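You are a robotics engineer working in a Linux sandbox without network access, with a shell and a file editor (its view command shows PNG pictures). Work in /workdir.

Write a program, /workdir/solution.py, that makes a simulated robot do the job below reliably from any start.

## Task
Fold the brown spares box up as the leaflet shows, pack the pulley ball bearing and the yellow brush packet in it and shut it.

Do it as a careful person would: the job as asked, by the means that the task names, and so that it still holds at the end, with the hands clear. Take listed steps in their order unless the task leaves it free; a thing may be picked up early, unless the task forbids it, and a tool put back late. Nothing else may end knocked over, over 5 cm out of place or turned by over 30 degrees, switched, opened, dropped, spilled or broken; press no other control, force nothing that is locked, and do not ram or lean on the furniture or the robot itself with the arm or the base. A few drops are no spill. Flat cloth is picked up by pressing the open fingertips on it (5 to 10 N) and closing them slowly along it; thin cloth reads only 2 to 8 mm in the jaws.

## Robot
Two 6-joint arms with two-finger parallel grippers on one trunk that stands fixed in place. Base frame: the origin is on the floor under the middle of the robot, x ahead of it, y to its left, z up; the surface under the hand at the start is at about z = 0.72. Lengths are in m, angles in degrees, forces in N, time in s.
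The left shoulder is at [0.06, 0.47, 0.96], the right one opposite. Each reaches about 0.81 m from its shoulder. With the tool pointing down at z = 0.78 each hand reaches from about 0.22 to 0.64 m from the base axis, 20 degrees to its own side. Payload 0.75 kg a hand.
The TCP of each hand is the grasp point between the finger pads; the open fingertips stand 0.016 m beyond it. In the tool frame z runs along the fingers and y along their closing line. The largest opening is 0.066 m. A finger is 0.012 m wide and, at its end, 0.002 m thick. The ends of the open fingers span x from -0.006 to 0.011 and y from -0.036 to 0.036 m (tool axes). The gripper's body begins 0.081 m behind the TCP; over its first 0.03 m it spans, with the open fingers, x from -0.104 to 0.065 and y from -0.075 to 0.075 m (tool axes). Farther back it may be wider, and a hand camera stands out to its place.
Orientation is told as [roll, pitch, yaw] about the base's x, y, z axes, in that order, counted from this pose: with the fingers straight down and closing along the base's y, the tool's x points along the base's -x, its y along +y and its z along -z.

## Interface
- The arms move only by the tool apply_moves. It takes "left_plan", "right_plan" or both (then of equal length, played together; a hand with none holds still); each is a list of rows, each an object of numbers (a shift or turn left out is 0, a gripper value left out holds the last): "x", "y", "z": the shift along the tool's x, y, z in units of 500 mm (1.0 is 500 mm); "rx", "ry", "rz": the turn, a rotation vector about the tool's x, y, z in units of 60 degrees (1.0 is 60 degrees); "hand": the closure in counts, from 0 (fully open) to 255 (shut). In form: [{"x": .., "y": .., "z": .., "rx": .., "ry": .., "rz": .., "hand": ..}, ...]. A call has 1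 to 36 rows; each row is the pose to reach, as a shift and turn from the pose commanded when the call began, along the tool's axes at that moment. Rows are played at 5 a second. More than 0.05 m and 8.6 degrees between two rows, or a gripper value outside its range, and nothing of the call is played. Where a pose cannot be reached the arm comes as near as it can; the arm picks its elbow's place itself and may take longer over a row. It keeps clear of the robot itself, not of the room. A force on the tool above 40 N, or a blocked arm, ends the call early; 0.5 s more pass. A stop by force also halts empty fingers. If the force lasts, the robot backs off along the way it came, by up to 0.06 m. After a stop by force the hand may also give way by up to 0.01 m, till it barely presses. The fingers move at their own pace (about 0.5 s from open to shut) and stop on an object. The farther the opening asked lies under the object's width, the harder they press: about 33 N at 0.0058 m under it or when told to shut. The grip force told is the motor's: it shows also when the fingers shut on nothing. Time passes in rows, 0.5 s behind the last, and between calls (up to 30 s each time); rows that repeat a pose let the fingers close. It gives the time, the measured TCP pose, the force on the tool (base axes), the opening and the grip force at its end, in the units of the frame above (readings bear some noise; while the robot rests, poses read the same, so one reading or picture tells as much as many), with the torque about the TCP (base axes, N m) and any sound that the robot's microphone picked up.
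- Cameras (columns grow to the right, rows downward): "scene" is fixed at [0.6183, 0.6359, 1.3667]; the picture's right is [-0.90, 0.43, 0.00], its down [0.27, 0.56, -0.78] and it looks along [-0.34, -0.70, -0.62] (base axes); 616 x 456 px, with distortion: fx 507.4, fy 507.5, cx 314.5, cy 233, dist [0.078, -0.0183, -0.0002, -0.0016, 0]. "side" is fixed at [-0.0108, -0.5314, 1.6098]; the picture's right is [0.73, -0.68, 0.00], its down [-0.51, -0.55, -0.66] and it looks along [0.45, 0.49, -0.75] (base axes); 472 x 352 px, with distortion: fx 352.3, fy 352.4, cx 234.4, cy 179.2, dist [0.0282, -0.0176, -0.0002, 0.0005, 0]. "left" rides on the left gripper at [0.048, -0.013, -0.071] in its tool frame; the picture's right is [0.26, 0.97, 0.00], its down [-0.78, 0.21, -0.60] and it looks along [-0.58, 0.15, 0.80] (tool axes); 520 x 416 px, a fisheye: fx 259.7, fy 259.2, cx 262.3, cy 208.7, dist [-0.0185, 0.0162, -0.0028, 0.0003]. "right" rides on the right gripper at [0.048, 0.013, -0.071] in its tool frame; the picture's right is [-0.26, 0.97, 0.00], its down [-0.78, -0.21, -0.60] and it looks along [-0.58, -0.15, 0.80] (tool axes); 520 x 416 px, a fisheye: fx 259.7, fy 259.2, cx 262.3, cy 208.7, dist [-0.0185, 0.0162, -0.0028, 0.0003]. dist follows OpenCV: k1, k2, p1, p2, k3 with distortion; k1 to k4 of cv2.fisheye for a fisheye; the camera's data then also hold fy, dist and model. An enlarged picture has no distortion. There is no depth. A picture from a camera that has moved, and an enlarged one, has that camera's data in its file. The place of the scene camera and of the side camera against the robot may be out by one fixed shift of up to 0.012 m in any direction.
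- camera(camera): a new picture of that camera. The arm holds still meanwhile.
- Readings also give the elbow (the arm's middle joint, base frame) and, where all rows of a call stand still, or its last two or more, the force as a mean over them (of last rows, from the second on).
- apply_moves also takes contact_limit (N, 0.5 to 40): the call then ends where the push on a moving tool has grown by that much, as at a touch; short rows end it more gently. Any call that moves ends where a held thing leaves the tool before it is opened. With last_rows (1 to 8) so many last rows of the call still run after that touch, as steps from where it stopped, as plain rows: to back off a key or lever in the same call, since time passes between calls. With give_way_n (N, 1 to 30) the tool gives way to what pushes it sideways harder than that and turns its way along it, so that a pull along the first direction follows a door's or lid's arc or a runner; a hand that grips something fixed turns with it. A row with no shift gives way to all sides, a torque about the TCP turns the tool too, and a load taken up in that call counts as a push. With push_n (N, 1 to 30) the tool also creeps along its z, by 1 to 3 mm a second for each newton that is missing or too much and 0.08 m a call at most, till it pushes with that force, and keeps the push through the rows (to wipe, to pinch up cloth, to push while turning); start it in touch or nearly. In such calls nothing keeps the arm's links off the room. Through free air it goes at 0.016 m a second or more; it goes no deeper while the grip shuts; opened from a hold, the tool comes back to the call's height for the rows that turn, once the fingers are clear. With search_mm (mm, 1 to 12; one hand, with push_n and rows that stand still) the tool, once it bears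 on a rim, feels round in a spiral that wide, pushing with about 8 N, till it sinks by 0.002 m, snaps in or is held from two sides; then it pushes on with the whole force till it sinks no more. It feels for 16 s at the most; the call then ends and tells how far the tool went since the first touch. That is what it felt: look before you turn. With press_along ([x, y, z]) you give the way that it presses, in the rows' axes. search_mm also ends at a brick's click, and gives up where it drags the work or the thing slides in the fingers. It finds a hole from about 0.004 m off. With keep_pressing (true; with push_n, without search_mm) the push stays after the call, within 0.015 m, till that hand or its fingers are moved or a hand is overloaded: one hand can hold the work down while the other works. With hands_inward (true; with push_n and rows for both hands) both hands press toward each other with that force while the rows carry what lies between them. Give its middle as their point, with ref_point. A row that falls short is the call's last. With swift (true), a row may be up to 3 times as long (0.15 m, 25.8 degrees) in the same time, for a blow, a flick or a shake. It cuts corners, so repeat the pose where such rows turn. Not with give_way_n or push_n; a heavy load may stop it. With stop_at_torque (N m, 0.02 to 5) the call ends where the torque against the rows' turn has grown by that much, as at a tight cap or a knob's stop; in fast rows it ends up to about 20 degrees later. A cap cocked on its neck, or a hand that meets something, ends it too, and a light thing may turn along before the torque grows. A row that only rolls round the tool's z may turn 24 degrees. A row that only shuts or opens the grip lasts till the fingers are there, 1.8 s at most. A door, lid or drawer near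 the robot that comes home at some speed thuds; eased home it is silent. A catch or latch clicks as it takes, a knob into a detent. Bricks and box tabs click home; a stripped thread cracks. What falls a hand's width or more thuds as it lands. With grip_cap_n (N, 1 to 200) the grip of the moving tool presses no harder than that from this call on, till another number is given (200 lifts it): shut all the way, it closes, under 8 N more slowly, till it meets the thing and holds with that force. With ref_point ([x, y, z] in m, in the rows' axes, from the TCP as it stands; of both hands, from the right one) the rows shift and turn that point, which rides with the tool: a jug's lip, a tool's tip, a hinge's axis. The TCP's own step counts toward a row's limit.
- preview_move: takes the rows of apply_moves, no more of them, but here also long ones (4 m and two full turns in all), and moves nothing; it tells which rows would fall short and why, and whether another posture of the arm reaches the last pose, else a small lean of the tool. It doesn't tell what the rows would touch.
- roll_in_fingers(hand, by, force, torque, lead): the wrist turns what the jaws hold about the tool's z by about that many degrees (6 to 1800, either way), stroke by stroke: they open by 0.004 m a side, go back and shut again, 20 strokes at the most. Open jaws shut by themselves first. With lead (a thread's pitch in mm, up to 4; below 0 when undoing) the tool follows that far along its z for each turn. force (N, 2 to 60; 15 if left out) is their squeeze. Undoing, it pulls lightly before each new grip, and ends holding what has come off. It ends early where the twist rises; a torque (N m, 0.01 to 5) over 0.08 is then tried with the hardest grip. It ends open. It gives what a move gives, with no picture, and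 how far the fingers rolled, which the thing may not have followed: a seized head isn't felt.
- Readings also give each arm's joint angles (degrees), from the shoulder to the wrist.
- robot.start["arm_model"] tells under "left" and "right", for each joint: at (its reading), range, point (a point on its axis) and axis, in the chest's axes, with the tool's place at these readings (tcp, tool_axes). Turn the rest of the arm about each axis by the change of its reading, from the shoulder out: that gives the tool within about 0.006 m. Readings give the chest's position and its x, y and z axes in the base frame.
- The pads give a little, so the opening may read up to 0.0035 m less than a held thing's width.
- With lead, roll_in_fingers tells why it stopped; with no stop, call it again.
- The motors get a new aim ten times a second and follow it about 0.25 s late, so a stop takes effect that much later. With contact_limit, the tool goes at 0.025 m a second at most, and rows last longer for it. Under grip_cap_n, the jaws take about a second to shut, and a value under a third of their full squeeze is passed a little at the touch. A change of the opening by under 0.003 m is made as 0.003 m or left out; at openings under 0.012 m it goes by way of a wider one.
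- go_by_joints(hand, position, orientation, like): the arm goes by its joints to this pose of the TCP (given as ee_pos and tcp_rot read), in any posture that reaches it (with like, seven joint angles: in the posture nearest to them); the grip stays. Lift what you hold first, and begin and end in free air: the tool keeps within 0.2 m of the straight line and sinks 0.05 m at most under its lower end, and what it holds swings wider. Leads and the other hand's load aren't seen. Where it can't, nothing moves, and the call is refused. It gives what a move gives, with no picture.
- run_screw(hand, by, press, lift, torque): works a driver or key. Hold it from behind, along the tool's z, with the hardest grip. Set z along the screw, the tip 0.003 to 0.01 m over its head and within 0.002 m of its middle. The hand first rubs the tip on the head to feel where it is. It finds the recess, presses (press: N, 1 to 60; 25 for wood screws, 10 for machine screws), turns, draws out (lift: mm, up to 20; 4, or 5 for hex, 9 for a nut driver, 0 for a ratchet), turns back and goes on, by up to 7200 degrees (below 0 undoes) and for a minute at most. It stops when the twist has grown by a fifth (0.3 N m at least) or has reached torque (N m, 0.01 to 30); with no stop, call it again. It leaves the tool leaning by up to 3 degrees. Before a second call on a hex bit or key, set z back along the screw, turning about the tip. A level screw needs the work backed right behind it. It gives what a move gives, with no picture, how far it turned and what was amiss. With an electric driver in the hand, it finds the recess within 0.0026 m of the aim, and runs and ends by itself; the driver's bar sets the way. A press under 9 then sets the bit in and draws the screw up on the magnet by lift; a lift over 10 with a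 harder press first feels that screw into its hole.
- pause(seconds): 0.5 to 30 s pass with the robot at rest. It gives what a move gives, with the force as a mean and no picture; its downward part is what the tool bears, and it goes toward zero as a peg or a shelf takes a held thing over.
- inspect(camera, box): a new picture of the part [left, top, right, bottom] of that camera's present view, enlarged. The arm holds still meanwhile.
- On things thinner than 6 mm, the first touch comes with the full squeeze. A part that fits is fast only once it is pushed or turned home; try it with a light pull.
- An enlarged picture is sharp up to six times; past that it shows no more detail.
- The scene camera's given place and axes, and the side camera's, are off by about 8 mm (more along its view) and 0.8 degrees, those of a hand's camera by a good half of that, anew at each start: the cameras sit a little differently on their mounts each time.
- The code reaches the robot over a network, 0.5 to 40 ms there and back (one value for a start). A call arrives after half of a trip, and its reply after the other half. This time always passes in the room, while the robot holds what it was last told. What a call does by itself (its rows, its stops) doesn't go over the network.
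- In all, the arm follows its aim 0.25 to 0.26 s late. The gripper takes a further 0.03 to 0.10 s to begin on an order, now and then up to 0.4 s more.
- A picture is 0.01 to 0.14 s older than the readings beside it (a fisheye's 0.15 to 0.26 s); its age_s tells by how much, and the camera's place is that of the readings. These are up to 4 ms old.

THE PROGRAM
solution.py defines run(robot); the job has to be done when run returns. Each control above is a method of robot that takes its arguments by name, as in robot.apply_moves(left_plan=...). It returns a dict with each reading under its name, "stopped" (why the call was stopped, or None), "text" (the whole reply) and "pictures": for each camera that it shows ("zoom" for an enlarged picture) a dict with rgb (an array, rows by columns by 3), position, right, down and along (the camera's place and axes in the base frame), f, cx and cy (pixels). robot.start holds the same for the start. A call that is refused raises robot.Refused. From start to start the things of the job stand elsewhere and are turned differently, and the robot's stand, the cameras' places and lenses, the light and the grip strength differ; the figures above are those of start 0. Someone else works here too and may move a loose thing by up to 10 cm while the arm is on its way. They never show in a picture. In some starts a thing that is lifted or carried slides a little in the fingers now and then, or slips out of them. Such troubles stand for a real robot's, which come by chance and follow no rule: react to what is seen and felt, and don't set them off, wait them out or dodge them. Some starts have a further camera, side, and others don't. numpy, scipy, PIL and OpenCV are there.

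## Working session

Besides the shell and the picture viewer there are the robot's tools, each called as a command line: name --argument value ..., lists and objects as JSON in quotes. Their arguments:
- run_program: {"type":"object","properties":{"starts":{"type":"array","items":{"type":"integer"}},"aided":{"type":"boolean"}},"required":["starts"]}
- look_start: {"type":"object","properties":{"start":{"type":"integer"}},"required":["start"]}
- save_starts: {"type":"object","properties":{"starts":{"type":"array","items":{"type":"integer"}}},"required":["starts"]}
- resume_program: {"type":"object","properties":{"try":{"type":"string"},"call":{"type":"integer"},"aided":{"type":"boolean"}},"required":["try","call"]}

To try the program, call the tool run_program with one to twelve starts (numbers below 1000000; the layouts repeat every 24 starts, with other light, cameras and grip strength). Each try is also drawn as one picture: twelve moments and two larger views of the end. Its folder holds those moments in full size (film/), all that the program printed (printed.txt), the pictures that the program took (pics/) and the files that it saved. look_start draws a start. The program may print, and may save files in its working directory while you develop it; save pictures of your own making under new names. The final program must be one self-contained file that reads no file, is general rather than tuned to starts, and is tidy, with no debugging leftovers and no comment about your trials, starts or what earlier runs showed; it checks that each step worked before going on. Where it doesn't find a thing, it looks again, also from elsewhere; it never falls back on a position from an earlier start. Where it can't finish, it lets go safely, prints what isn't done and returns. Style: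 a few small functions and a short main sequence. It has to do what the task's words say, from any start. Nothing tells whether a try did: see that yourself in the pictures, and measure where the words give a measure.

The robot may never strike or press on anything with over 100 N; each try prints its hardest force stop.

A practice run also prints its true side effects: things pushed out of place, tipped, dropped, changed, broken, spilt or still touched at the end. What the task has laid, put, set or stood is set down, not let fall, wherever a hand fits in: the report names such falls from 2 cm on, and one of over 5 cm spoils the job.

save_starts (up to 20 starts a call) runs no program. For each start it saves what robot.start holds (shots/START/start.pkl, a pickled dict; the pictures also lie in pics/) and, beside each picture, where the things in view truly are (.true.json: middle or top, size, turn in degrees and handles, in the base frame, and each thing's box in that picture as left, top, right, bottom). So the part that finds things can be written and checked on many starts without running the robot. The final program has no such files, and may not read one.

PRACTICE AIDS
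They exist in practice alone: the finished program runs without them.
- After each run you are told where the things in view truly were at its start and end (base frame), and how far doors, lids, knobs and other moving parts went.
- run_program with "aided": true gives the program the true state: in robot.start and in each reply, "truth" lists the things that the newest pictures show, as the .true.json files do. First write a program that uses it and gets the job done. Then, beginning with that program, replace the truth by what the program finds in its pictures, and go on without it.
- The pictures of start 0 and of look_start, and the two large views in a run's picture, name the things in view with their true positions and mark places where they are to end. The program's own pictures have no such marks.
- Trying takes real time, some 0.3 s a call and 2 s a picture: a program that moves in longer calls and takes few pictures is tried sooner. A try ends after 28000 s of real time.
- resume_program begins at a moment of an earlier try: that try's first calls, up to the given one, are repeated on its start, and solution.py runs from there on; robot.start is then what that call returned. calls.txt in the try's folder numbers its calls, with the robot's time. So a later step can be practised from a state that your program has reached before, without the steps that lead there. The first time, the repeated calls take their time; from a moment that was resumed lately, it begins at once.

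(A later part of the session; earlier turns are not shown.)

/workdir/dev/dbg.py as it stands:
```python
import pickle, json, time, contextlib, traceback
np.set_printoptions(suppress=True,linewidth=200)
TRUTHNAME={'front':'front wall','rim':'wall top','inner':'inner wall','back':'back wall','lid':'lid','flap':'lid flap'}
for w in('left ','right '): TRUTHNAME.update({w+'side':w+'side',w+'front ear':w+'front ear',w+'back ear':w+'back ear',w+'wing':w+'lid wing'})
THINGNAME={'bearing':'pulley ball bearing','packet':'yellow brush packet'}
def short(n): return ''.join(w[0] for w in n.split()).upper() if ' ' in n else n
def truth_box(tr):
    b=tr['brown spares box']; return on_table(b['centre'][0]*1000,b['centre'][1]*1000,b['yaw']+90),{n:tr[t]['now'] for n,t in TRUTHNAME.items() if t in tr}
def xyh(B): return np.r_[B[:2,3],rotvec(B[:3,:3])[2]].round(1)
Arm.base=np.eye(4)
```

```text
truly, at the end (base frame, m): brown spares box middle [0.303, -0.007, 0.721], turned -15.0 degrees; pulley ball bearing middle [0.274, 0.018, 0.734], turned 172.0 degrees; brown spares box inside top [0.303, -0.006, 0.723], turned -15.0 degrees; yellow brush packet middle [0.329, -0.018, 0.734], turned -135.0 degrees; brown spares box right front ear middle [0.343, -0.079, 0.741], turned to 89.5 degrees (shut 90.0, open 0.0); brown spares box wall top middle [0.288, -0.064, 0.761], turned to 82.1 degrees (shut 90.0, open 0.0); brown spares box front wall middle [0.287, -0.067, 0.741], turned to 89.3 degrees (shut 90.0, open 0.0); brown spares box inner wall middle [0.289, -0.06, 0.742], turned to 96.7 degrees (shut 90.0, open 0.0); brown spares box lid flap middle [0.29, -0.056, 0.745], turned to 86.0 degrees (shut 90.0, open 0.0); brown spares box back wall middle [0.319, 0.053, 0.741], turned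 to 86.8 degrees (shut 90.0, open 0.0); brown spares box left back ear middle [0.26, 0.064, 0.741], turned to 89.4 degrees (shut 90.0, open 0.0); brown spares box right back ear middle [0.375, 0.034, 0.741], turned to 89.3 degrees (shut 90.0, open 0.0); brown spares box right side middle [0.381, -0.028, 0.741], turned to 90.4 degrees (shut 90.0, open 0.0); brown spares box left front ear middle [0.232, -0.049, 0.741], turned to 89.5 degrees (shut 90.0, open 0.0); brown spares box right lid wing middle [0.378, -0.022, 0.746], turned to 93.0 degrees (shut 90.0, open 0.0); brown spares box lid middle [0.304, -0.001, 0.76], turned to 93.2 degrees (shut 90.0, open 0.0)
truly, parts that move: brown spares box right side turns from 90 (shut) to 0 (open) degrees: 0 at the start, -0.1 to 148 on the way, 90.4 at the end; brown spares box right front ear turns from 90 (shut) to 0 (open) degrees: -0 at the start, -35.1 to 150 on the way, 89.5 at the end; brown spares box right back ear turns from 90 (shut) to 0 (open) degrees: 0 at the start, -35 to 152.1 on the way, 89.3 at the end; brown spares box front wall turns from 90 (shut) to 0 (open) degrees: -0 at the start, -0.2 to 91.1 on the way, 89.3 at the end; brown spares box right lid wing turns from 90 (shut) to 0 (open) degrees: 0 at the start, 0 to 157.8 on the way, 93 at the end; brown spares box wall top turns from 90 (shut) to 0 (open) degrees: -0 at the start, -0 to 107.4 on the way, 82.1 at the end; brown spares box back wall turns from 90 (shut) to 0 (open) degrees: -0 at the start, -0.2 to 90.8 on the way, 86.8 at the end; brown spares box inner wall turns from 90 (shut) to 0 (open) degrees: 0 at the start, 0 to 112.1 on the way, 96.7 at the end
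The box is folded, packed and shut.

start 138: the program ran to its end; ended at 1286 s after 638 calls; force stops 0; side effects: none; picture: runs/083_start138/film.png
truly, at the start (base frame, m): brown spares box middle [0.429, 0.135, 0.721], turned -61.0 degrees; pulley ball bearing middle [0.359, 0.318, 0.731], turned -130.0 degrees; brown spares box inside top [0.43, 0.136, 0.723], turned -61.0 degrees; yellow brush packet middle [0.489, -0.146, 0.731], turned -177.0 degrees; brown spares box inner wall middle [0.318, 0.074, 0.721], turned to 0.0 degrees (shut 90.0, open 0.0); brown spares box right front ear middle [0.406, 0.007, 0.721], turned to -0.0 degrees (shut 90.0, open 0.0); brown spares box left side middle [0.38, 0.224, 0.721], turned to 0.0 degrees (shut 90.0, open 0.0); brown spares box wall top middle [0.338, 0.085, 0.721], turned to -0.0 degrees (shut 90.0, open 0.0); brown spares box left back ear middle [0.451, 0.262, 0.721], turned to 0.0 degrees (shut 90.0, open 0.0); brown spares box front wall middle [0.358, 0.096, 0.721], turned to -0.0 degrees (shut 90.0, open 0.0); brown spares box left front ear middle [0.308, 0.183, 0.721], turned to -0.0 degrees (shut 90.0, open 0.0); brown spares box left lid wing middle [0.524, 0.292, 0.721], turned to 0.0 degrees (shut 90.0, open 0.0); brown spares box right side middle [0.478, 0.047, 0.721], turned to 0.0 degrees (shut 90.0, open 0.0); brown spares box back wall middle [0.5, 0.174, 0.721], turned to -0.0 degrees (shut 90.0, open 0.0); brown spares box lid middle [0.567, 0.211, 0.721], turned to -0.0 degrees (shut 90.0, open 0.0); brown spares box right back ear middle [0.548, 0.086, 0.721], turned to 0.0 degrees (shut 90.0, open 0.0)
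truly, at the end (base frame, m): brown spares box middle [0.308, -0.007, 0.721], turned -13.0 degrees; pulley ball bearing middle [0.283, 0.018, 0.734], turned -41.0 degrees; brown spares box inside top [0.308, -0.006, 0.723], turned -13.0 degrees; yellow brush packet middle [0.337, -0.019, 0.734], turned -133.0 degrees; brown spares box wall top middle [0.294, -0.064, 0.761], turned to 83.9 degrees (shut 90.0, open 0.0); brown spares box front wall middle [0.293, -0.067, 0.741], turned to 89.2 degrees (shut 90.0, open 0.0); brown spares box inner wall middle [0.295, -0.06, 0.742], turned to 95.0 degrees (shut 90.0, open 0.0); brown spares box back wall middle [0.322, 0.054, 0.741], turned to 86.9 degrees (shut 90.0, open 0.0); brown spares box lid flap middle [0.296, -0.056, 0.741], turned to 84.4 degrees (shut 90.0, open 0.0); brown spares box left back ear middle [0.263, 0.063, 0.741], turned to 89.6 degrees (shut 90.0, open 0.0); brown spares box right back ear middle [0.379, 0.036, 0.741], turned to 89.3 degrees (shut 90.0, open 0.0); brown spares box left front ear middle [0.238, -0.051, 0.741], turned to 89.5 degrees (shut 90.0, open 0.0); brown spares box right side middle [0.387, -0.026, 0.741], turned to 89.8 degrees (shut 90.0, open 0.0); brown spares box right lid wing middle [0.383, -0.02, 0.744], turned to 92.7 degrees (shut 90.0, open 0.0); brown spares box lid middle [0.309, 0.0, 0.759], turned to 95.0 degrees (shut 90.0, open 0.0); brown spares box left lid wing middle [0.235, 0.015, 0.744], turned to 95.0 degrees (shut 90.0, open 0.0)
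truly, parts that move: brown spares box inner wall turns from 90 (shut) to 0 (open) degrees: 0 at the start, 0 to 105 on the way, 95 at the end; brown spares box right front ear turns from 90 (shut) to 0 (open) degrees: -0 at the start, -31.1 to 149.4 on the way, 89.5 at the end; brown spares box left side turns from 90 (shut) to 0 (open) degrees: 0 at the start, -0.1 to 147.9 on the way, 89.4 at the end; brown spares box wall top turns from 90 (shut) to 0 (open) degrees: -0 at the start, -0 to 111.1 on the way, 83.9 at the end; brown spares box left back ear turns from 90 (shut) to 0 (open) degrees: 0 at the start, -34.5 to 150.4 on the way, 89.6 at the end; brown spares box front wall turns from 90 (shut) to 0 (open) degrees: -0 at the start, -0.2 to 90.8 on the way, 89.2 at the end; brown spares box left front ear turns from 90 (shut) to 0 (open) degrees: -0 at the start, -34.5 to 149.8 on the way, 89.5 at the end; brown spares box left lid wing turns from 90 (shut) to 0 (open) degrees: 0 at the start, 0 to 161.4 on the way, 95 at the end
Trouble: the packet is not in the hand
The box is folded, packed and shut.

start 140: the program ran to its end; ended at 1210 s after 581 calls; force stops 0; side effects: none; picture: runs/083_start140/film.png
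truly, at the start (base frame, m): brown spares box middle [0.377, -0.039, 0.721], turned -81.0 degrees; pulley ball bearing middle [0.497, 0.169, 0.731], turned 68.0 degrees; brown spares box inside top [0.379, -0.039, 0.723], turned -81.0 degrees; yellow brush packet middle [0.464, -0.188, 0.731], turned -21.0 degrees; brown spares box right front ear middle [0.311, -0.151, 0.721], turned to -0.0 degrees (shut 90.0, open 0.0); brown spares box right side middle [0.393, -0.139, 0.721], turned to 0.0 degrees (shut 90.0, open 0.0); brown spares box left side middle [0.361, 0.061, 0.721], turned to 0.0 degrees (shut 90.0, open 0.0); brown spares box left front ear middle [0.28, 0.048, 0.721], turned to -0.0 degrees (shut 90.0, open 0.0); brown spares box right back ear middle [0.472, -0.126, 0.721], turned to 0.0 degrees (shut 90.0, open 0.0); brown spares box left back ear middle [0.441, 0.073, 0.721], turned to 0.0 degrees (shut 90.0, open 0.0); brown spares box front wall middle [0.297, -0.052, 0.721], turned to -0.0 degrees (shut 90.0, open 0.0); brown spares box wall top middle [0.274, -0.055, 0.721], turned to -0.0 degrees (shut 90.0, open 0.0); brown spares box inner wall middle [0.252, -0.059, 0.721], turned to 0.0 degrees (shut 90.0, open 0.0); brown spares box back wall middle [0.457, -0.027, 0.721], turned to -0.0 degrees (shut 90.0, open 0.0); brown spares box left lid wing middle [0.521, 0.076, 0.721], turned to 0.0 degrees (shut 90.0, open 0.0); brown spares box right lid wing middle [0.549, -0.105, 0.721], turned to 0.0 degrees (shut 90.0, open 0.0)
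truly, at the end (base frame, m): brown spares box middle [0.306, -0.012, 0.721], turned -14.0 degrees; pulley ball bearing middle [0.274, 0.012, 0.734], turned 155.0 degrees; brown spares box inside top [0.307, -0.01, 0.723], turned -14.0 degrees; yellow brush packet middle [0.337, -0.025, 0.734], turned 66.0 degrees; brown spares box right front ear middle [0.347, -0.083, 0.741], turned to 89.5 degrees (shut 90.0, open 0.0); brown spares box wall top middle [0.292, -0.069, 0.761], turned to 83.0 degrees (shut 90.0, open 0.0); leaflet middle [0.658, -0.425, 0.853], turned -90.0 degrees; brown spares box front wall middle [0.291, -0.072, 0.741], turned to 89.3 degrees (shut 90.0, open 0.0); brown spares box inner wall middle [0.293, -0.065, 0.742], turned to 95.9 degrees (shut 90.0, open 0.0); brown spares box lid flap middle [0.294, -0.061, 0.744], turned to 85.5 degrees (shut 90.0, open 0.0); brown spares box back wall middle [0.321, 0.049, 0.741], turned to 86.8 degrees (shut 90.0, open 0.0); brown spares box left back ear middle [0.263, 0.059, 0.741], turned to 89.5 degrees (shut 90.0, open 0.0); brown spares box left front ear middle [0.236, -0.055, 0.741], turned to 89.5 degrees (shut 90.0, open 0.0); brown spares box right side middle [0.385, -0.032, 0.741], turned to 90.7 degrees (shut 90.0, open 0.0); brown spares box right back ear middle [0.378, 0.03, 0.741], turned to 89.3 degrees (shut 90.0, open 0.0); brown spares box lid middle [0.308, -0.005, 0.76], turned to 93.8 degrees (shut 90.0, open 0.0)
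truly, parts that move: brown spares box right front ear turns from 90 (shut) to 0 (open) degrees: -0 at the start, -27.9 to 149.2 on the way, 89.5 at the end; brown spares box right side turns from 90 (shut) to 0 (open) degrees: 0 at the start, -0.1 to 146 on the way, 90.7 at the end; brown spares box left side turns from 90 (shut) to 0 (open) degrees: 0 at the start, 0 to 146.3 on the way, 89.1 at the end; brown spares box left front ear turns from 90 (shut) to 0 (open) degrees: -0 at the start, -27.9 to 150 on the way, 89.5 at the end; brown spares box right back ear turns from 90 (shut) to 0 (open) degrees: 0 at the start, -27.9 to 151.3 on the way, 89.3 at the end; brown spares box left back ear turns from 90 (shut) to 0 (open) degrees: 0 at the start, -27.9 to 150.2 on the way, 89.5 at the end; brown spares box front wall turns from 90 (shut) to 0 (open) degrees: -0 at the start, -0.2 to 90.8 on the way, 89.3 at the end; brown spares box wall top turns from 90 (shut) to 0 (open) degrees: -0 at the start, -0 to 99.7 on the way, 83 at the end
The box is folded, packed and shut.

start 141: the program ran to its end; ended at 1107 s after 540 calls; force stops 0; side effects: none; picture: runs/083_start141/film.png
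truly, at the start (base frame, m): brown spares box middle [0.377, 0.069, 0.721], turned -61.0 degrees; pulley ball bearing middle [0.311, 0.265, 0.731], turned -132.0 degrees; brown spares box inside top [0.379, 0.07, 0.723], turned -61.0 degrees; yellow brush packet middle [0.549, -0.236, 0.731], turned -103.0 degrees; brown spares box right front ear middle [0.353, -0.059, 0.721], turned to -0.0 degrees (shut 90.0, open 0.0); brown spares box right side middle [0.426, -0.02, 0.721], turned to 0.0 degrees (shut 90.0, open 0.0); brown spares box wall top middle [0.286, 0.019, 0.721], turned to -0.0 degrees (shut 90.0, open 0.0); brown spares box front wall middle [0.306, 0.03, 0.721], turned to -0.0 degrees (shut 90.0, open 0.0); brown spares box inner wall middle [0.266, 0.008, 0.721], turned to 0.0 degrees (shut 90.0, open 0.0); brown spares box left back ear middle [0.399, 0.196, 0.721], turned to 0.0 degrees (shut 90.0, open 0.0); brown spares box left side middle [0.328, 0.158, 0.721], turned to 0.0 degrees (shut 90.0, open 0.0); brown spares box left lid wing middle [0.473, 0.226, 0.721], turned to 0.0 degrees (shut 90.0, open 0.0); brown spares box back wall middle [0.448, 0.108, 0.721], turned to -0.0 degrees (shut 90.0, open 0.0); brown spares box right back ear middle [0.496, 0.019, 0.721], turned to 0.0 degrees (shut 90.0, open 0.0); brown spares box left front ear middle [0.256, 0.118, 0.721], turned to -0.0 degrees (shut 90.0, open 0.0); brown spares box lid middle [0.515, 0.144, 0.721], turned to -0.0 degrees (shut 90.0, open 0.0)
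truly, at the end (base frame, m): brown spares box middle [0.31, -0.014, 0.721], turned -14.0 degrees; pulley ball bearing middle [0.286, 0.014, 0.734], turned -40.0 degrees; brown spares box inside top [0.311, -0.012, 0.723], turned -14.0 degrees; yellow brush packet middle [0.34, -0.022, 0.734], turned 37.0 degrees; brown spares box right front ear middle [0.352, -0.084, 0.741], turned to 89.5 degrees (shut 90.0, open 0.0); brown spares box wall top middle [0.296, -0.071, 0.761], turned to 83.9 degrees (shut 90.0, open 0.0); brown spares box front wall middle [0.295, -0.074, 0.741], turned to 89.2 degrees (shut 90.0, open 0.0); brown spares box inner wall middle [0.297, -0.067, 0.742], turned to 95.0 degrees (shut 90.0, open 0.0); brown spares box lid flap middle [0.298, -0.063, 0.743], turned to 85.2 degrees (shut 90.0, open 0.0); brown spares box back wall middle [0.325, 0.047, 0.741], turned to 86.9 degrees (shut 90.0, open 0.0); brown spares box left back ear middle [0.266, 0.057, 0.741], turned to 89.2 degrees (shut 90.0, open 0.0); brown spares box right back ear middle [0.382, 0.029, 0.741], turned to 89.3 degrees (shut 90.0, open 0.0); brown spares box left front ear middle [0.24, -0.057, 0.741], turned to 89.5 degrees (shut 90.0, open 0.0); brown spares box right side middle [0.389, -0.033, 0.741], turned to 89.7 degrees (shut 90.0, open 0.0); brown spares box right lid wing middle [0.385, -0.027, 0.745], turned to 93.7 degrees (shut 90.0, open 0.0); brown spares box lid middle [0.312, -0.007, 0.759], turned to 94.2 degrees (shut 90.0, open 0.0)
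truly, parts that move: brown spares box right front ear turns from 90 (shut) to 0 (open) degrees: -0 at the start, -40.2 to 152.1 on the way, 89.5 at the end; brown spares box right side turns from 90 (shut) to 0 (open) degrees: 0 at the start, 0 to 149.2 on the way, 89.7 at the end; brown spares box wall top turns from 90 (shut) to 0 (open) degrees: -0 at the start, -0 to 95 on the way, 83.9 at the end; brown spares box front wall turns from 90 (shut) to 0 (open) degrees: -0 at the start, -0.3 to 90.7 on the way, 89.2 at the end; brown spares box inner wall turns from 90 (shut) to 0 (open) degrees: 0 at the start, 0 to 112.7 on the way, 95 at the end; brown spares box left back ear turns from 90 (shut) to 0 (open) degrees: 0 at the start, -27.9 to 149.9 on the way, 89.2 at the end; brown spares box left side turns from 90 (shut) to 0 (open) degrees: 0 at the start, 0 to 146.3 on the way, 89.3 at the end; brown spares box left lid wing turns from 90 (shut) to 0 (open) degrees: 0 at the start, 0 to 160.9 on the way, 94.9 at the end
The box is folded, packed and shut.

start 142: the program ran to its end; ended at 1190 s after 588 calls; force stops 0; side effects: none; picture: runs/083_start142/film.png
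truly, at the start (base frame, m): brown spares box middle [0.3, 0.051, 0.721], turned -61.0 degrees; pulley ball bearing middle [0.291, 0.235, 0.731], turned 17.0 degrees; brown spares box inside top [0.301, 0.052, 0.723], turned -61.0 degrees; yellow brush packet middle [0.45, -0.141, 0.731], turned -178.0 degrees; brown spares box right side middle [0.348, -0.038, 0.721], turned to 0.0 degrees (shut 90.0, open 0.0); brown spares box right front ear middle [0.276, -0.077, 0.721], turned to -0.0 degrees (shut 90.0, open 0.0); brown spares box right back ear middle [0.419, 0.001, 0.721], turned to 0.0 degrees (shut 90.0, open 0.0); brown spares box left lid wing middle [0.396, 0.208, 0.721], turned to 0.0 degrees (shut 90.0, open 0.0); brown spares box left back ear middle [0.322, 0.178, 0.721], turned to 0.0 degrees (shut 90.0, open 0.0); brown spares box right lid wing middle [0.484, 0.047, 0.721], turned to 0.0 degrees (shut 90.0, open 0.0); brown spares box front wall middle [0.228, 0.012, 0.721], turned to -0.0 degrees (shut 90.0, open 0.0); brown spares box back wall middle [0.371, 0.09, 0.721], turned to -0.0 degrees (shut 90.0, open 0.0); brown spares box wall top middle [0.208, 0.001, 0.721], turned to -0.0 degrees (shut 90.0, open 0.0); brown spares box lid middle [0.438, 0.126, 0.721], turned to -0.0 degrees (shut 90.0, open 0.0); brown spares box left side middle [0.251, 0.14, 0.721], turned to 0.0 degrees (shut 90.0, open 0.0); brown spares box inner wall middle [0.188, -0.009, 0.721], turned to 0.0 degrees (shut 90.0, open 0.0)
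truly, at the end (base frame, m): brown spares box middle [0.31, -0.009, 0.721], turned -12.0 degrees; pulley ball bearing middle [0.286, 0.017, 0.734], turned 104.0 degrees; brown spares box inside top [0.31, -0.007, 0.723], turned -12.0 degrees; yellow brush packet middle [0.34, -0.017, 0.734], turned -133.0 degrees; brown spares box wall top middle [0.297, -0.066, 0.761], turned to 85.4 degrees (shut 90.0, open 0.0); brown spares box right front ear middle [0.353, -0.078, 0.741], turned to 89.5 degrees (shut 90.0, open 0.0); leaflet middle [0.678, -0.318, 0.853], turned -94.0 degrees; brown spares box front wall middle [0.296, -0.069, 0.741], turned to 89.2 degrees (shut 90.0, open 0.0); brown spares box inner wall middle [0.298, -0.062, 0.742], turned to 93.5 degrees (shut 90.0, open 0.0); brown spares box lid flap middle [0.299, -0.058, 0.743], turned to 85.1 degrees (shut 90.0, open 0.0); brown spares box back wall middle [0.323, 0.053, 0.741], turned to 86.9 degrees (shut 90.0, open 0.0); brown spares box left back ear middle [0.264, 0.061, 0.741], turned to 89.4 degrees (shut 90.0, open 0.0); brown spares box left front ear middle [0.241, -0.053, 0.741], turned to 89.5 degrees (shut 90.0, open 0.0); brown spares box right back ear middle [0.38, 0.036, 0.741], turned to 89.3 degrees (shut 90.0, open 0.0); brown spares box right side middle [0.389, -0.026, 0.741], turned to 90.4 degrees (shut 90.0, open 0.0); brown spares box right lid wing middle [0.385, -0.02, 0.745], turned to 94.9 degrees (shut 90.0, open 0.0)
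truly, parts that move: brown spares box right side turns from 90 (shut) to 0 (open) degrees: 0 at the start, 0 to 148.7 on the way, 90.4 at the end; brown spares box right front ear turns from 90 (shut) to 0 (open) degrees: -0 at the start, -37.9 to 150.1 on the way, 89.5 at the end; brown spares box right back ear turns from 90 (shut) to 0 (open) degrees: 0 at the start, -37.8 to 151.3 on the way, 89.3 at the end; brown spares box left lid wing turns from 90 (shut) to 0 (open) degrees: 0 at the start, 0 to 161.9 on the way, 95.2 at the end; brown spares box left back ear turns from 90 (shut) to 0 (open) degrees: 0 at the start, -27.4 to 150.3 on the way, 89.4 at the end; brown spares box right lid wing turns from 90 (shut) to 0 (open) degrees: 0 at the start, 0 to 161.1 on the way, 94.9 at the end; brown spares box front wall turns from 90 (shut) to 0 (open) degrees: -0 at the start, -0.3 to 91.3 on the way, 89.2 at the end; brown spares box back wall turns from 90 (shut) to 0 (open) degrees: -0 at the start, -0.2 to 90.9 on the way, 86.9 at the end
The box is folded, packed and shut.
```

```bash
cd /workdir; grep -nE "open\(|np\.load|pickle|truth|imwrite|\.save\(|TODO|debug|start [0-9]|run [0-9]" solution.py; echo "--- prints"; grep -n "print(" solution.py; echo "--- tail"; sed -n 1335,1431p solution.py
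```

```text
--- prints
342:                print("While backing off:", trouble)
1398:        print("Trouble:", trouble)
1431:    print("Not done: " + ", ".join(step.what for step in todo) if todo else "The box is folded, packed and shut.")
--- tail
    if not free.any():
        raise Trouble("there is no free spot on the table")
    carry(job, thing, GRID[free][np.linalg.norm(GRID[free] - job.things[thing][:3, 3], axis=1).argmin()])


def is_packed(job, thing):
    u, v, _ = (inv(job.box) @ job.things[thing])[:3, 3]
    return -14 < u < 28 and abs(v) < abs(thing.slot[1]) + 8


def pack(job, thing):
    carry(job, thing, apply(job.box, [*thing.slot, 2]))


# ---------------------------------------------------------------- the job

def is_folded(job, name):
    return job.angles.get(name, 0) > {"flap": 39, "left wing": 89, "right wing": 89}.get(name, 76)


def is_bent(job, name):
    return job.angles.get(name, 0) > 22 and edge_height(job, name) > 45


def is_rolled(job, _):
    return job.locked


def is_raised(job, _):
    return job.angles.get("back", 0) > 26 and job.angles["back"] + job.angles["lid"] > 31


def is_shut(job, _):
    back, lid = job.angles["back"], job.angles["lid"]
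    return back > 79 and abs(back + lid - 180) < (20 if job.flush else 6)


# place: where the box stands for the step; creases: those that the step may move
Step = namedtuple("Step", "what place act done subject creases", defaults=[()])
SIDES_PLACE, EARS_PLACE, FRONT_PLACE = on_table(320, 10, 0), on_table(385, 0, 90), on_table(330, 15, 90)
FLAP_PLACE, WINGS_PLACE, LID_PLACE = on_table(335, -25, 85), on_table(275, 80, -12), on_table(315, 0, 80)
STEPS = [
    *[Step(f"set the {thing.name} aside", None, set_aside, is_aside, thing) for thing in (BEARING, PACKET)],
    *[Step(f"fold up the {s} side", SIDES_PLACE, fold_panel, is_folded, f"{s} side", (f"{s} side",))
      for s in ("left", "right")],
    *[Step(f"fold in the {s} {end} ear", place, fold_ear, is_folded, f"{s} {end} ear", (f"{s} {end} ear",))
      for s, place in (("left", EARS_PLACE), ("right", FRONT_PLACE)) for end in ("front", "back")],
    Step("fold up the front wall", FRONT_PLACE, fold_panel, is_bent, "front", ("front", "rim", "inner")),
    Step("roll the inner wall in", FRONT_PLACE, roll_wall, is_rolled, "inner", ("front", "rim", "inner")),
    Step("fold up the flap", FLAP_PLACE, fold_panel, is_folded, "flap", ("flap",)),
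    *[Step(f"fold up the {s} wing", WINGS_PLACE, fold_panel, is_folded, f"{s} wing", (f"{s} wing",))
      for s in ("right", "left")],
    *[Step(f"pack the {thing.name}", WINGS_PLACE, pack, is_packed, thing) for thing in (BEARING, PACKET)],
    Step("raise the lid", LID_PLACE, raise_lid, is_raised, "lid", ("back", "lid")),
    Step("shut the lid", LID_PLACE, shut_lid, is_shut, "lid", ("back", "lid"))]


def tried(job, action):
    """Whether an action ran to its end; if not, the hands have backed off."""
    try:
        action()
        return True
    except (Trouble, job.hands.robot.Refused) as trouble:
        print("Trouble:", trouble)
        job.hands.back_off()
        return False


def accomplish(job, step):
    """Do a step and look at what came of it, again if need be; tells whether it is done."""
    def act():
        if step.place is not None:
            bring_box(job, step.place)
        step.act(job, step.subject)

    def check():
        if step.place is not None:
            job.look(step.creases)
        if isinstance(step.subject, Thing):
            job.find(step.subject)

    for _ in range(9):
        if step.done(job, step.subject):
            return True
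        tried(job, act)
        if not (tried(job, check) or tried(job, check)):
            return False
    return step.done(job, step.subject)


def run(robot):
    job, todo = Job(robot), list(STEPS)
    if tried(job, job.survey) or tried(job, job.survey):
        while todo and accomplish(job, todo[0]):
            del todo[0]
    tried(job, lambda: job.arrive({}))
    print("Not done: " + ", ".join(step.what for step in todo) if todo else "The box is folded, packed and shut.")
```

View /workdir/runs/083_start133/film.png

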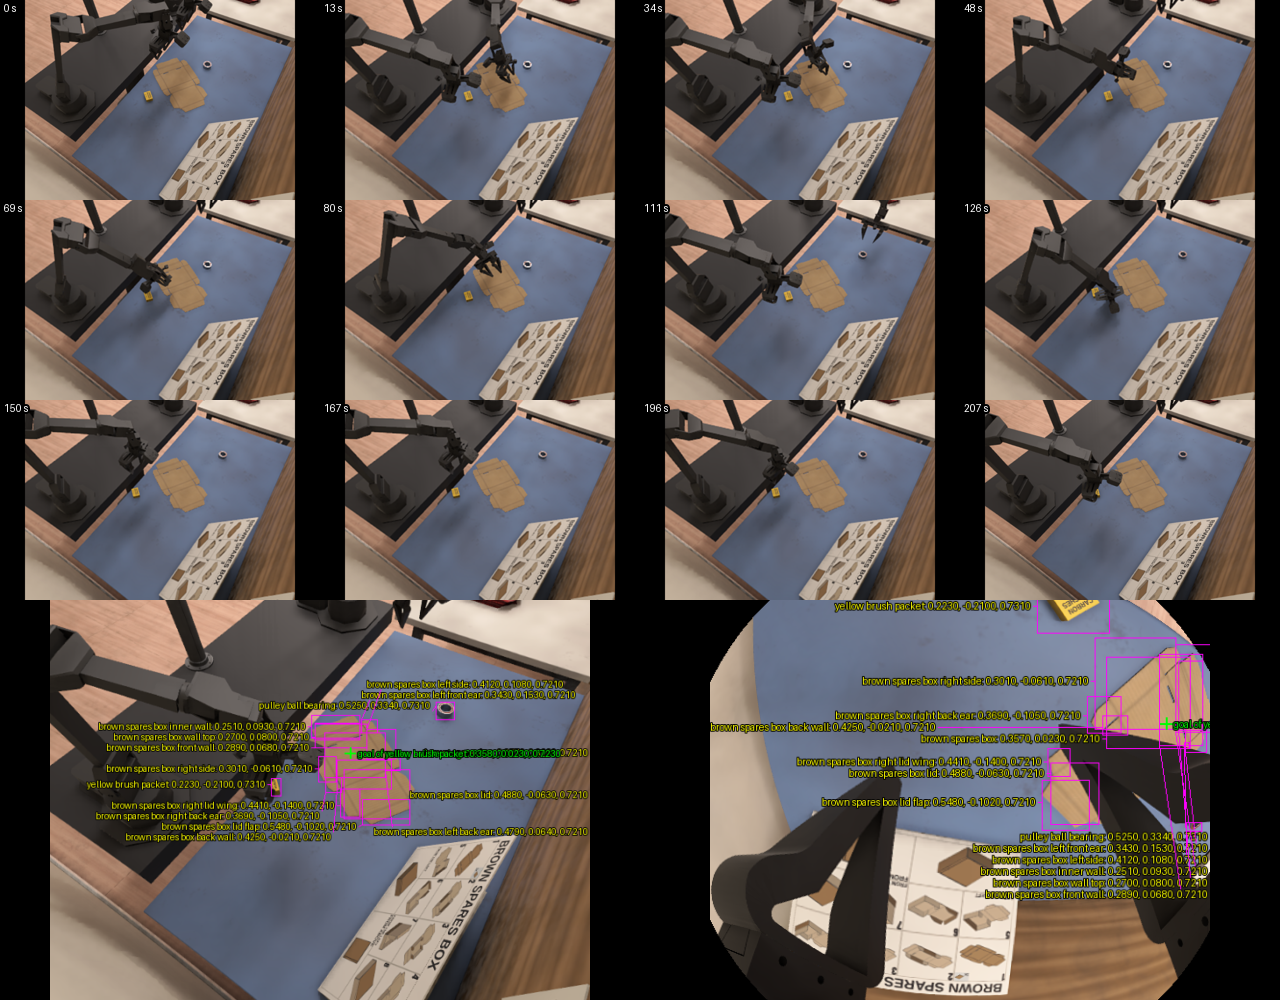

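```bash
cd /workdir; wc -l src/*.py; cat build.sh; cat src/h_*.py
```

```text
  105 src/a_geom.py
  244 src/b_arm.py
   87 src/c_blank.py
  273 src/d_vision.py
  137 src/e_job.py
  288 src/f_card.py
  142 src/g_lid.py
   72 src/h_things.py
   83 src/i_main.py
 1431 total
#!/bin/bash
# build.sh final | build.sh LAST [RUN STEP [exp.py]]
cd /workdir; cat src/*.py > solution.py
[ "$1" = final ] && exit
{ echo; echo "LAST=$1"; [ -n "$2" ] && echo "RESUME=('$2',$3)" || echo "RESUME=None"; cat dev/dbg.py dev/harness.py $4; } >> solution.py
# ---------------------------------------------------------------- the things to pack

GRIP_HEIGHT = 5      # of the fingertips above a held thing's foot
OVER_WALLS = 49


def carry_path(job, thing, goal):
    """Poses of a thing on its way to a goal: close above the table, and higher only where it must be."""
    tall = [apply(T, PACKET_FACES[:1]) for other, T in job.things.items() if other != thing]
    room = distance_to(sum(filled(polygons) for polygons in tall + [blank_shape(job.box, {})] * job.locked))
    begin = job.things[thing]
    path = [up(T, TABLE - T[2, 3] + (OVER_WALLS if read_map(room, T[:3, 3]) < 65 else 9))
            for T in between(begin, goal, 2 + int(apart(begin, goal) / 15))]
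    return [up(begin, 5), *path, up(goal, 8)]


def carry(job, thing, goal):
    """Pick a thing up and set it down at a goal, turned whichever way suits the arm."""
    hands, seen = job.hands, job.things[thing]
    options = []
    for lean in (0, 20, -20):
        for grip in thing.grips:
            hold = fingertip_at(GRIP_HEIGHT * Z, leaning(grip, lean, 90))
            for turn in (0, 50, -50) if thing is PACKET else (0,):
                end = pose(goal, rot(Z, heading(seen) + turn))
                poses = [T @ hold for T in (up(seen, 70), *between(seen, end, 3))]
                options += [(arm, poses, hold, end) for arm in hands.arms if arm.side * seen[1, 3] > -120]
    arm, poses, hold, end = job.easiest(options)
    job.arrive({arm: poses[0]}, [WIDE])
    if not job.spot(thing, [sorted_out(hands.picture(arm))]) or apart(seen, job.things[thing]) > 25:
        raise Trouble(f"the {thing.name} is no longer where it was")
    hands.move(arm, [up(job.things[thing], 35) @ hold, job.things[thing] @ hold], step=10)
    hands.grip(arm, 0, cap=20)
    for poses, step in ((carry_path(job, thing, end), 15), ([end], 3)):
        if abs(arm.opening - thing.width) > 6:
            raise Trouble(f"the {thing.name} is not in the hand")
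        hands.move(arm, [T @ hold for T in poses], step=step, carrying=True)
    hands.grip(arm, min(WIDE, arm.opening + 9))
    let_go(hands, arm)
    job.things[thing] = end


def work_room(job):
    """A map of the distance to all the table that the blank will pass over."""
    places = [job.box] + [step.place for step in STEPS if step.place is not None]
    passed = [blank_shape(B, {}) for a, b in zip(places, places[1:]) if a is not b for B in between(a, b, 8)]
    return distance_to(filled(np.concatenate(passed)))


def is_aside(job, thing):
    return read_map(work_room(job), job.things[thing][:3, 3]) > 90


def set_aside(job, thing):
    """Put a thing on the nearest free spot that the folding does not need."""
    free = (work_room(job) > 110) & (distance_to(job.top) < -50) & (job.room > 90) & (abs(GRID[..., 0] - 420) < 140)
    for other, T in job.things.items():
        free &= other == thing or np.linalg.norm(GRID - T[:3, 3], axis=2) > 110
    if not free.any():
        raise Trouble("there is no free spot on the table")
    carry(job, thing, GRID[free][np.linalg.norm(GRID[free] - job.things[thing][:3, 3], axis=1).argmin()])


def is_packed(job, thing):
    u, v, _ = (inv(job.box) @ job.things[thing])[:3, 3]
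    return -14 < u < 28 and abs(v) < abs(thing.slot[1]) + 8


def pack(job, thing):
    carry(job, thing, apply(job.box, [*thing.slot, 2]))
```

```bash
cd /workdir; cat src/a_geom.py src/b_arm.py
```

```text
"""Fold the spares box as the leaflet shows, pack the bearing and the packet, shut the lid.

Lengths are in mm, angles in degrees, forces in N; poses are 4x4 matrices.
The box frame has its origin on the table under the middle of the floor panel,
x towards the lid and y to the left.
"""
import re
from collections import namedtuple
from itertools import product

import cv2
import numpy as np
from scipy.ndimage import binary_opening, distance_transform_edt, gaussian_filter1d, map_coordinates, maximum_filter1d
from scipy.optimize import least_squares
from scipy.spatial.transform import Rotation

X, Y, Z = np.eye(3)
DOWN = np.diag([-1.0, 1.0, -1.0])
TABLE = 720.0


class Trouble(Exception):
    """A step did not go as planned."""


# ---------------------------------------------------------------- geometry

def unit(v):
    return np.asarray(v, float) / np.linalg.norm(v)


def rot(axis, angle=1.0):
    return cv2.Rodrigues(np.asarray(axis, float) * np.radians(angle))[0]


def rotvec(R):
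    return np.degrees(Rotation.from_matrix(R).as_rotvec())


def pose(position=(0, 0, 0), R=np.eye(3)):
    T = np.eye(4)
    T[:3, :3], T[:3, 3] = R, position
    return T


def inv(T):
    return pose(-T[:3, :3].T @ T[:3, 3], T[:3, :3].T)


def apply(T, points):
    return np.asarray(points, float) @ T[:3, :3].T + T[:3, 3]


def about(point, axis, angle):
    R = rot(axis, angle)
    return pose(point - R @ point, R)


def nudged(T, d):
    """T shifted by d[:3] and turned about its own origin by the rotation vector d[3:]."""
    return pose(T[:3, 3] + d[:3], rot(d[3:]) @ T[:3, :3])


def gap(A, B):
    """The nudge that takes A to B."""
    return np.r_[B[:3, 3] - A[:3, 3], rotvec(B[:3, :3] @ A[:3, :3].T)]


def between(A, B, count):
    return [nudged(A, gap(A, B) * share) for share in np.linspace(0, 1, count)]


def up(T, height):
    return nudged(T, np.r_[0, 0, height, 0, 0, 0])


def apart(A, B):
    """The distance between two poses, seen from above."""
    return np.linalg.norm((A - B)[:2, 3])


def heading(T):
    return np.degrees(np.arctan2(T[1, 0], T[0, 0]))


def on_table(x, y, turn=0):
    return pose([x, y, TABLE], rot(Z, turn))


def from_axes(position_m, axes):
    U, _, V = np.linalg.svd(np.array(axes).T)
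    return pose(1000 * np.array(position_m), U @ V)


def leaning(towards, tilt, spin=0):
    """Tool orientation with the hand leaning by tilt towards a heading.

    With spin 0 or 180 the jaws close along that heading, with 90 or -90 across it."""
    return rot(Z, towards) @ rot(Y, tilt) @ rot(Z, spin - 90) @ DOWN


def arc(radius, angle):
    return radius * np.cos(np.radians(angle)), radius * np.sin(np.radians(angle))


# ---------------------------------------------------------------- arms

JOINTS = [0, 1, 3, 4, 5, 6]                           # the third reading is a dummy
STIFFNESS = np.array([45, 265, 227, 50, 90, 10.0])    # N m / rad
FRICTION = np.array([0.15, 0.82, 0.44, 0.15, 0.22, 0.18])  # lag of a moving joint, degrees
SAG = np.array([0, 2.3, 1.85, 0, 0, 0]) / 1000        # degrees per mm of lever to the wrist
SINK = np.array([0, 0.55, 0.05, 0, 0, 0])             # how far the joints sink after a stop
WIDE = 66.0
FINGERTIP = np.array([2.0, 0, 16])
HAND_CORNERS = np.array([(x, y, z) for xs, ys, zs in (((-22, 22), (-75, 75), (-111, -81)),
                                                      ((-122, 65), (-25, 25), (-150, -90)))
                         for x in xs for y in ys for z in zs])
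PLATFORM = 190, 835                                   # front and top of the robot's own deck
NO_FORCE = np.zeros(3)
PARK = np.array([25, -5, 110, 0, 75, 0.0])


class Arm:
    """One arm: its kinematics, its calibration and what it was last told."""

    def __init__(self, start, name):
        model = start["arm_model"][name]
        chest = from_axes(start["chest position"], start["chest axes"])
        self.name, self.side = name, 1 if name == "left" else -1
        self.zero = np.array(model["at"])[JOINTS]
        self.limits = np.array(model["range"])[JOINTS].T
        self.points = apply(chest, 1000 * np.array(model["point"])[JOINTS])
        self.axes = [chest[:3, :3] @ unit(model["axis"][j]) for j in JOINTS]
        self.tool = chest @ from_axes(model["tcp"], model["tool_axes"])
        self.offset = np.zeros(6)      # true joint angles less their readings
        self.mount = np.eye(4)         # true camera pose in the frame of the reported one
        self.base = np.eye(4)          # how the whole arm is displaced
        self.unsure = True             # of the pose that the motors hold
        self.read(start)
        self.camera = inv(self.reported) @ camera_pose(start["pictures"][name])
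        self.reset(self.reported)

    def chain(self, q):
        """Tool pose, and point and axis of each joint, at the angles q."""
        T, points, axes = self.base, [], []
        for point, axis, turn in zip(self.points, self.axes, q - self.zero):
            points.append(apply(T, point))
            axes.append(T[:3, :3] @ axis)
            T = T @ about(point, axis, turn)
        return T @ self.tool, np.array(points), np.array(axes)

    def forward(self, q):
        return self.chain(np.asarray(q, float))[0]

    def reckoned(self, readings):
        """The tool pose that the robot itself reckons from joint readings."""
        return inv(self.base) @ self.forward(readings)

    def eye(self, readings):
        """The true pose of the hand's camera."""
        return self.forward(readings + self.offset) @ self.camera @ self.mount

    def solve(self, T, q):
        """Joint angles for the pose T, found from the guess q, and the miss in mm."""
        weight = np.array([1, 1, 1, 3.5, 3.5, 3.5])
        for _ in range(50):
            F, points, axes = self.chain(q)
            miss = gap(F, T) * weight
            if np.linalg.norm(miss) < 0.02:
                break
            J = np.c_[np.radians(np.cross(axes, F[:3, 3] - points)), axes] * weight
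            step = np.linalg.solve(J @ J.T + 0.003 * np.eye(6), J @ miss)
            q = np.clip(q + step * min(1, 20 / np.abs(step).max()), *self.limits)
        return q, np.linalg.norm(miss)

    def posture(self, T):
        """The least twisted joint angles that reach T, or None."""
        found = [self.solve(T, np.array([50.0, 35, 85, roll, pitch, spin]))
                 for roll, pitch in ((0, 45), (80, 45), (-80, 45), (0, -45)) for spin in (-90, 90)]
        found = [q for q, miss in found if miss < 0.5]
        return min(found, key=lambda q: 1.3 * abs(q[3]) + 0.3 * abs(q[5]) + 60 * (q[4] < 0), default=None)

    def ease(self, poses, room):
        """The least margin, in about degrees, that the arm keeps on its way through the poses.

        room is a map of the distance to whatever stands on the table."""
        q, margins = self.posture(poses[0]), []
        for T in poses if q is not None else ():
            q, miss = self.solve(T, q)
            x, _, z = (corners := apply(T, HAND_CORNERS)).T
            deck = np.maximum(x - PLATFORM[0], z - PLATFORM[1]).min()
            clear = (read_map(room, corners) + 0.2 * (z - TABLE)).min()
            margins += [*(q - self.limits[0]), *(self.limits[1] - q), abs(q[4]) - 10, (q[2] - 40) / 2,
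                        deck / 2, clear / 3, 50 - 50 * miss]
        return min(margins, default=-999)

    def read(self, reply):
        R = Rotation.from_euler("xyz", reply[self.name + "_tcp_rot"], degrees=True).as_matrix()
        self.reported = pose(1000 * np.array(reply[self.name + "_ee_pos"]), R @ DOWN)
        self.angles = np.array(reply[self.name + "_joint angles"])[JOINTS]
        self.opening = 1000 * reply[self.name + "_opening"]

    @property
    def pose(self):
        """Where the tool truly is."""
        return self.forward(self.angles + self.offset)

    def reset(self, sent):
        """Start planning afresh from the readings; sent is the pose that the motors hold."""
        self.sent, self.goal_q, self.goal = sent, self.angles + self.offset, self.pose
        self.drift, self.force, self.jaws = np.zeros(6), NO_FORCE, self.opening

    def command(self, q, force):
        """The pose to send so that the soft joints come to q while the fingertips exert force."""
        self.drift = np.clip(self.drift + (q - self.goal_q) / 0.12, -1, 1)
        self.goal_q, self.force = q, force
        self.goal, points, axes = self.chain(q)
        torque = np.cross(axes, apply(self.goal, FINGERTIP) - points) @ force / 1000
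        sag = SAG * (np.cross(axes, points[4] - points) @ -Z)
        give = np.degrees(torque / STIFFNESS) + FRICTION * self.drift - sag
        return self.reckoned(q - self.offset + give)

    def line(self, targets, force=NO_FORCE, step=20, turn=6, least=1):
        """Commands for straight moves through the targets, with the force ramped over the first."""
        commands = []
        for target in np.reshape(targets, (-1, 4, 4)):
            begin, force_before = self.goal, self.force
            d = gap(begin, target)
            n = int(max(least, np.ceil(np.linalg.norm(d[:3]) / step), np.ceil(np.linalg.norm(d[3:]) / turn)))
            for share in np.arange(1, n + 1) / n:
                q, miss = self.solve(nudged(begin, d * share), self.goal_q)
                if miss > 4:
                    raise Trouble(f"the {self.name} arm cannot reach {target[:3, 3].round()}")
                commands.append(self.command(q, force_before + (force - force_before) * share))
        return commands

    def raised(self, q, height):
        """Joint angles like q, but with the tool at least at a height above the table."""
        T = self.forward(q)
        return self.solve(up(T, max(0, TABLE + height - T[2, 3])), q)[0]

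    def swing(self, q):
        """Commands for a move through free air, straight in the joints."""
        begin, share = self.goal_q, np.linspace(0, 1, 9)
        path = [self.forward(begin + (q - begin) * s) for s in share]
        steps = np.array([gap(a, b) for a, b in zip(path, path[1:])]).reshape(-1, 2, 3)
        n = int(0.99 + max(8 * (np.linalg.norm(steps, axis=2) / [30, 6.5]).max(), np.abs(q - begin).max() / 10))
        return [self.command(begin + (q - begin) * (i + 1) / n, NO_FORCE) for i in range(n)]


def short_steps(begin, poses):
    """The poses, with more put in between wherever one row could not make the step."""
    rows = []
    for a, b in zip([begin, *poses], poses):
        d = gap(a, b)
        rows += between(a, b, 2 + int(max(np.linalg.norm(d[:3]) / 45, np.linalg.norm(d[3:]) / 8.3)))[1:]
    return rows


class Hands:
    """The two arms and the calls that move them."""

    def __init__(self, robot):
        self.robot, self.clicks = robot, 0
        self.left, self.right = self.arms = Arm(robot.start, "left"), Arm(robot.start, "right")

    def other(self, arm):
        return self.left if arm is self.right else self.right

    def wait(self, seconds):
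        if seconds:
            self.take(self.robot.pause(seconds=seconds))

    def take(self, reply):
        self.clicks += (reply.get("heard") or "").count("click")
        for arm in self.arms:
            arm.read(reply)
        return reply

    def jump(self, arm, q):
        """Go to the joint angles q with the robot's own planner; this also fixes the commanded pose."""
        T = arm.reckoned(q - arm.offset)
        rpy = Rotation.from_matrix(T[:3, :3] @ DOWN).as_euler("xyz", degrees=True)
        self.take(self.robot.go_by_joints(hand=arm.name, position=(T[:3, 3] / 1000).tolist(),
                                          orientation=rpy.tolist(), like=np.insert(q, 2, 0).tolist()))
        arm.reset(T)
        arm.unsure = False

    def play(self, commands, carrying=False, **options):
        """Play lists of commanded poses, given per arm, together."""
        while any(commands.values()):
            commands = {arm: short_steps(arm.sent, poses or [arm.sent]) for arm, poses in commands.items()}
            count, plans = min(36, max(map(len, commands.values()))), {}
            for arm, poses in commands.items():
                poses += poses[-1:] * (count - len(poses))
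                steps = [gap(np.eye(4), inv(arm.sent) @ T) / [500, 500, 500, 60, 60, 60] for T in poses[:count]]
                closure = float(np.clip(255 * (1 - arm.jaws / WIDE), 0, 255))
                plans[arm.name + "_plan"] = [dict(zip(("x", "y", "z", "rx", "ry", "rz"), s.tolist()), hand=closure)
                                             for s in steps]
                arm.sent = poses[count - 1]
            reply = self.take(self.robot.apply_moves(**plans, **options))
            stopped = reply["stopped"] or next((key for key in reply if "out of reach" in key), None)
            if stopped:
                count = int(re.search(r"row (\d+)|$", stopped)[1] or count) - 1
                for arm in self.arms:
                    commands.setdefault(arm, [arm.sent] * (count + 1))
                    arm.sent, arm.unsure = arm.reckoned(arm.angles - SINK), True
                if carrying or "left the tool" not in stopped:     # card may give way between the jaws
                    for arm in self.arms:
                        arm.reset(arm.sent)
                    raise Trouble(stopped)
            commands = {arm: poses[count:] for arm, poses in commands.items()}

    def move(self, arm, targets, force=NO_FORCE, carrying=False, **pace):
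        self.play({arm: arm.line(targets, force, **pace)}, carrying)

    def grip(self, arm, opening, cap=200):
        arm.jaws = opening
        self.play({arm: [arm.sent] * 4}, grip_cap_n=cap)

    def picture(self, arm):
        """A picture from the hand's camera, with the joint readings that go with it."""
        self.wait(0.5)
        picture = self.robot.camera(camera=arm.name)["pictures"][arm.name]
        readings = arm.solve(arm.base @ camera_pose(picture) @ inv(arm.camera), arm.angles)[0]
        return dict(without_fingers(picture, arm), arm=arm, readings=readings)

    def back_off(self):
        """Stop pushing, let go and draw both hands back from whatever they touch."""
        for arm in self.arms:
            arm.reset(arm.sent)
            arm.unsure = True
        for wider, back, lift in ((0, 0, 0), (20, 0, 0), (0, 25, 10), (0, 0, 40)):
            commands = {}
            for arm in self.arms:
                arm.jaws = min(WIDE, arm.jaws + wider * (arm.jaws > 0.6))
                q = arm.solve(up(arm.goal @ pose(-back * Z), lift), arm.goal_q)[0]
                commands[arm] = arm.swing(q) + 2 * [arm.command(q, NO_FORCE)]
            try:
                self.play(commands)
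            except (Trouble, self.robot.Refused) as trouble:
                print("While backing off:", trouble)


def fingertip_at(point, R, finger=0, opening=0):
    """Tool pose that puts a fingertip at point; finger is +1 or -1 for one jaw, 0 for the middle."""
    return pose(point - R @ (FINGERTIP + finger * opening / 2 * Y), R)
```

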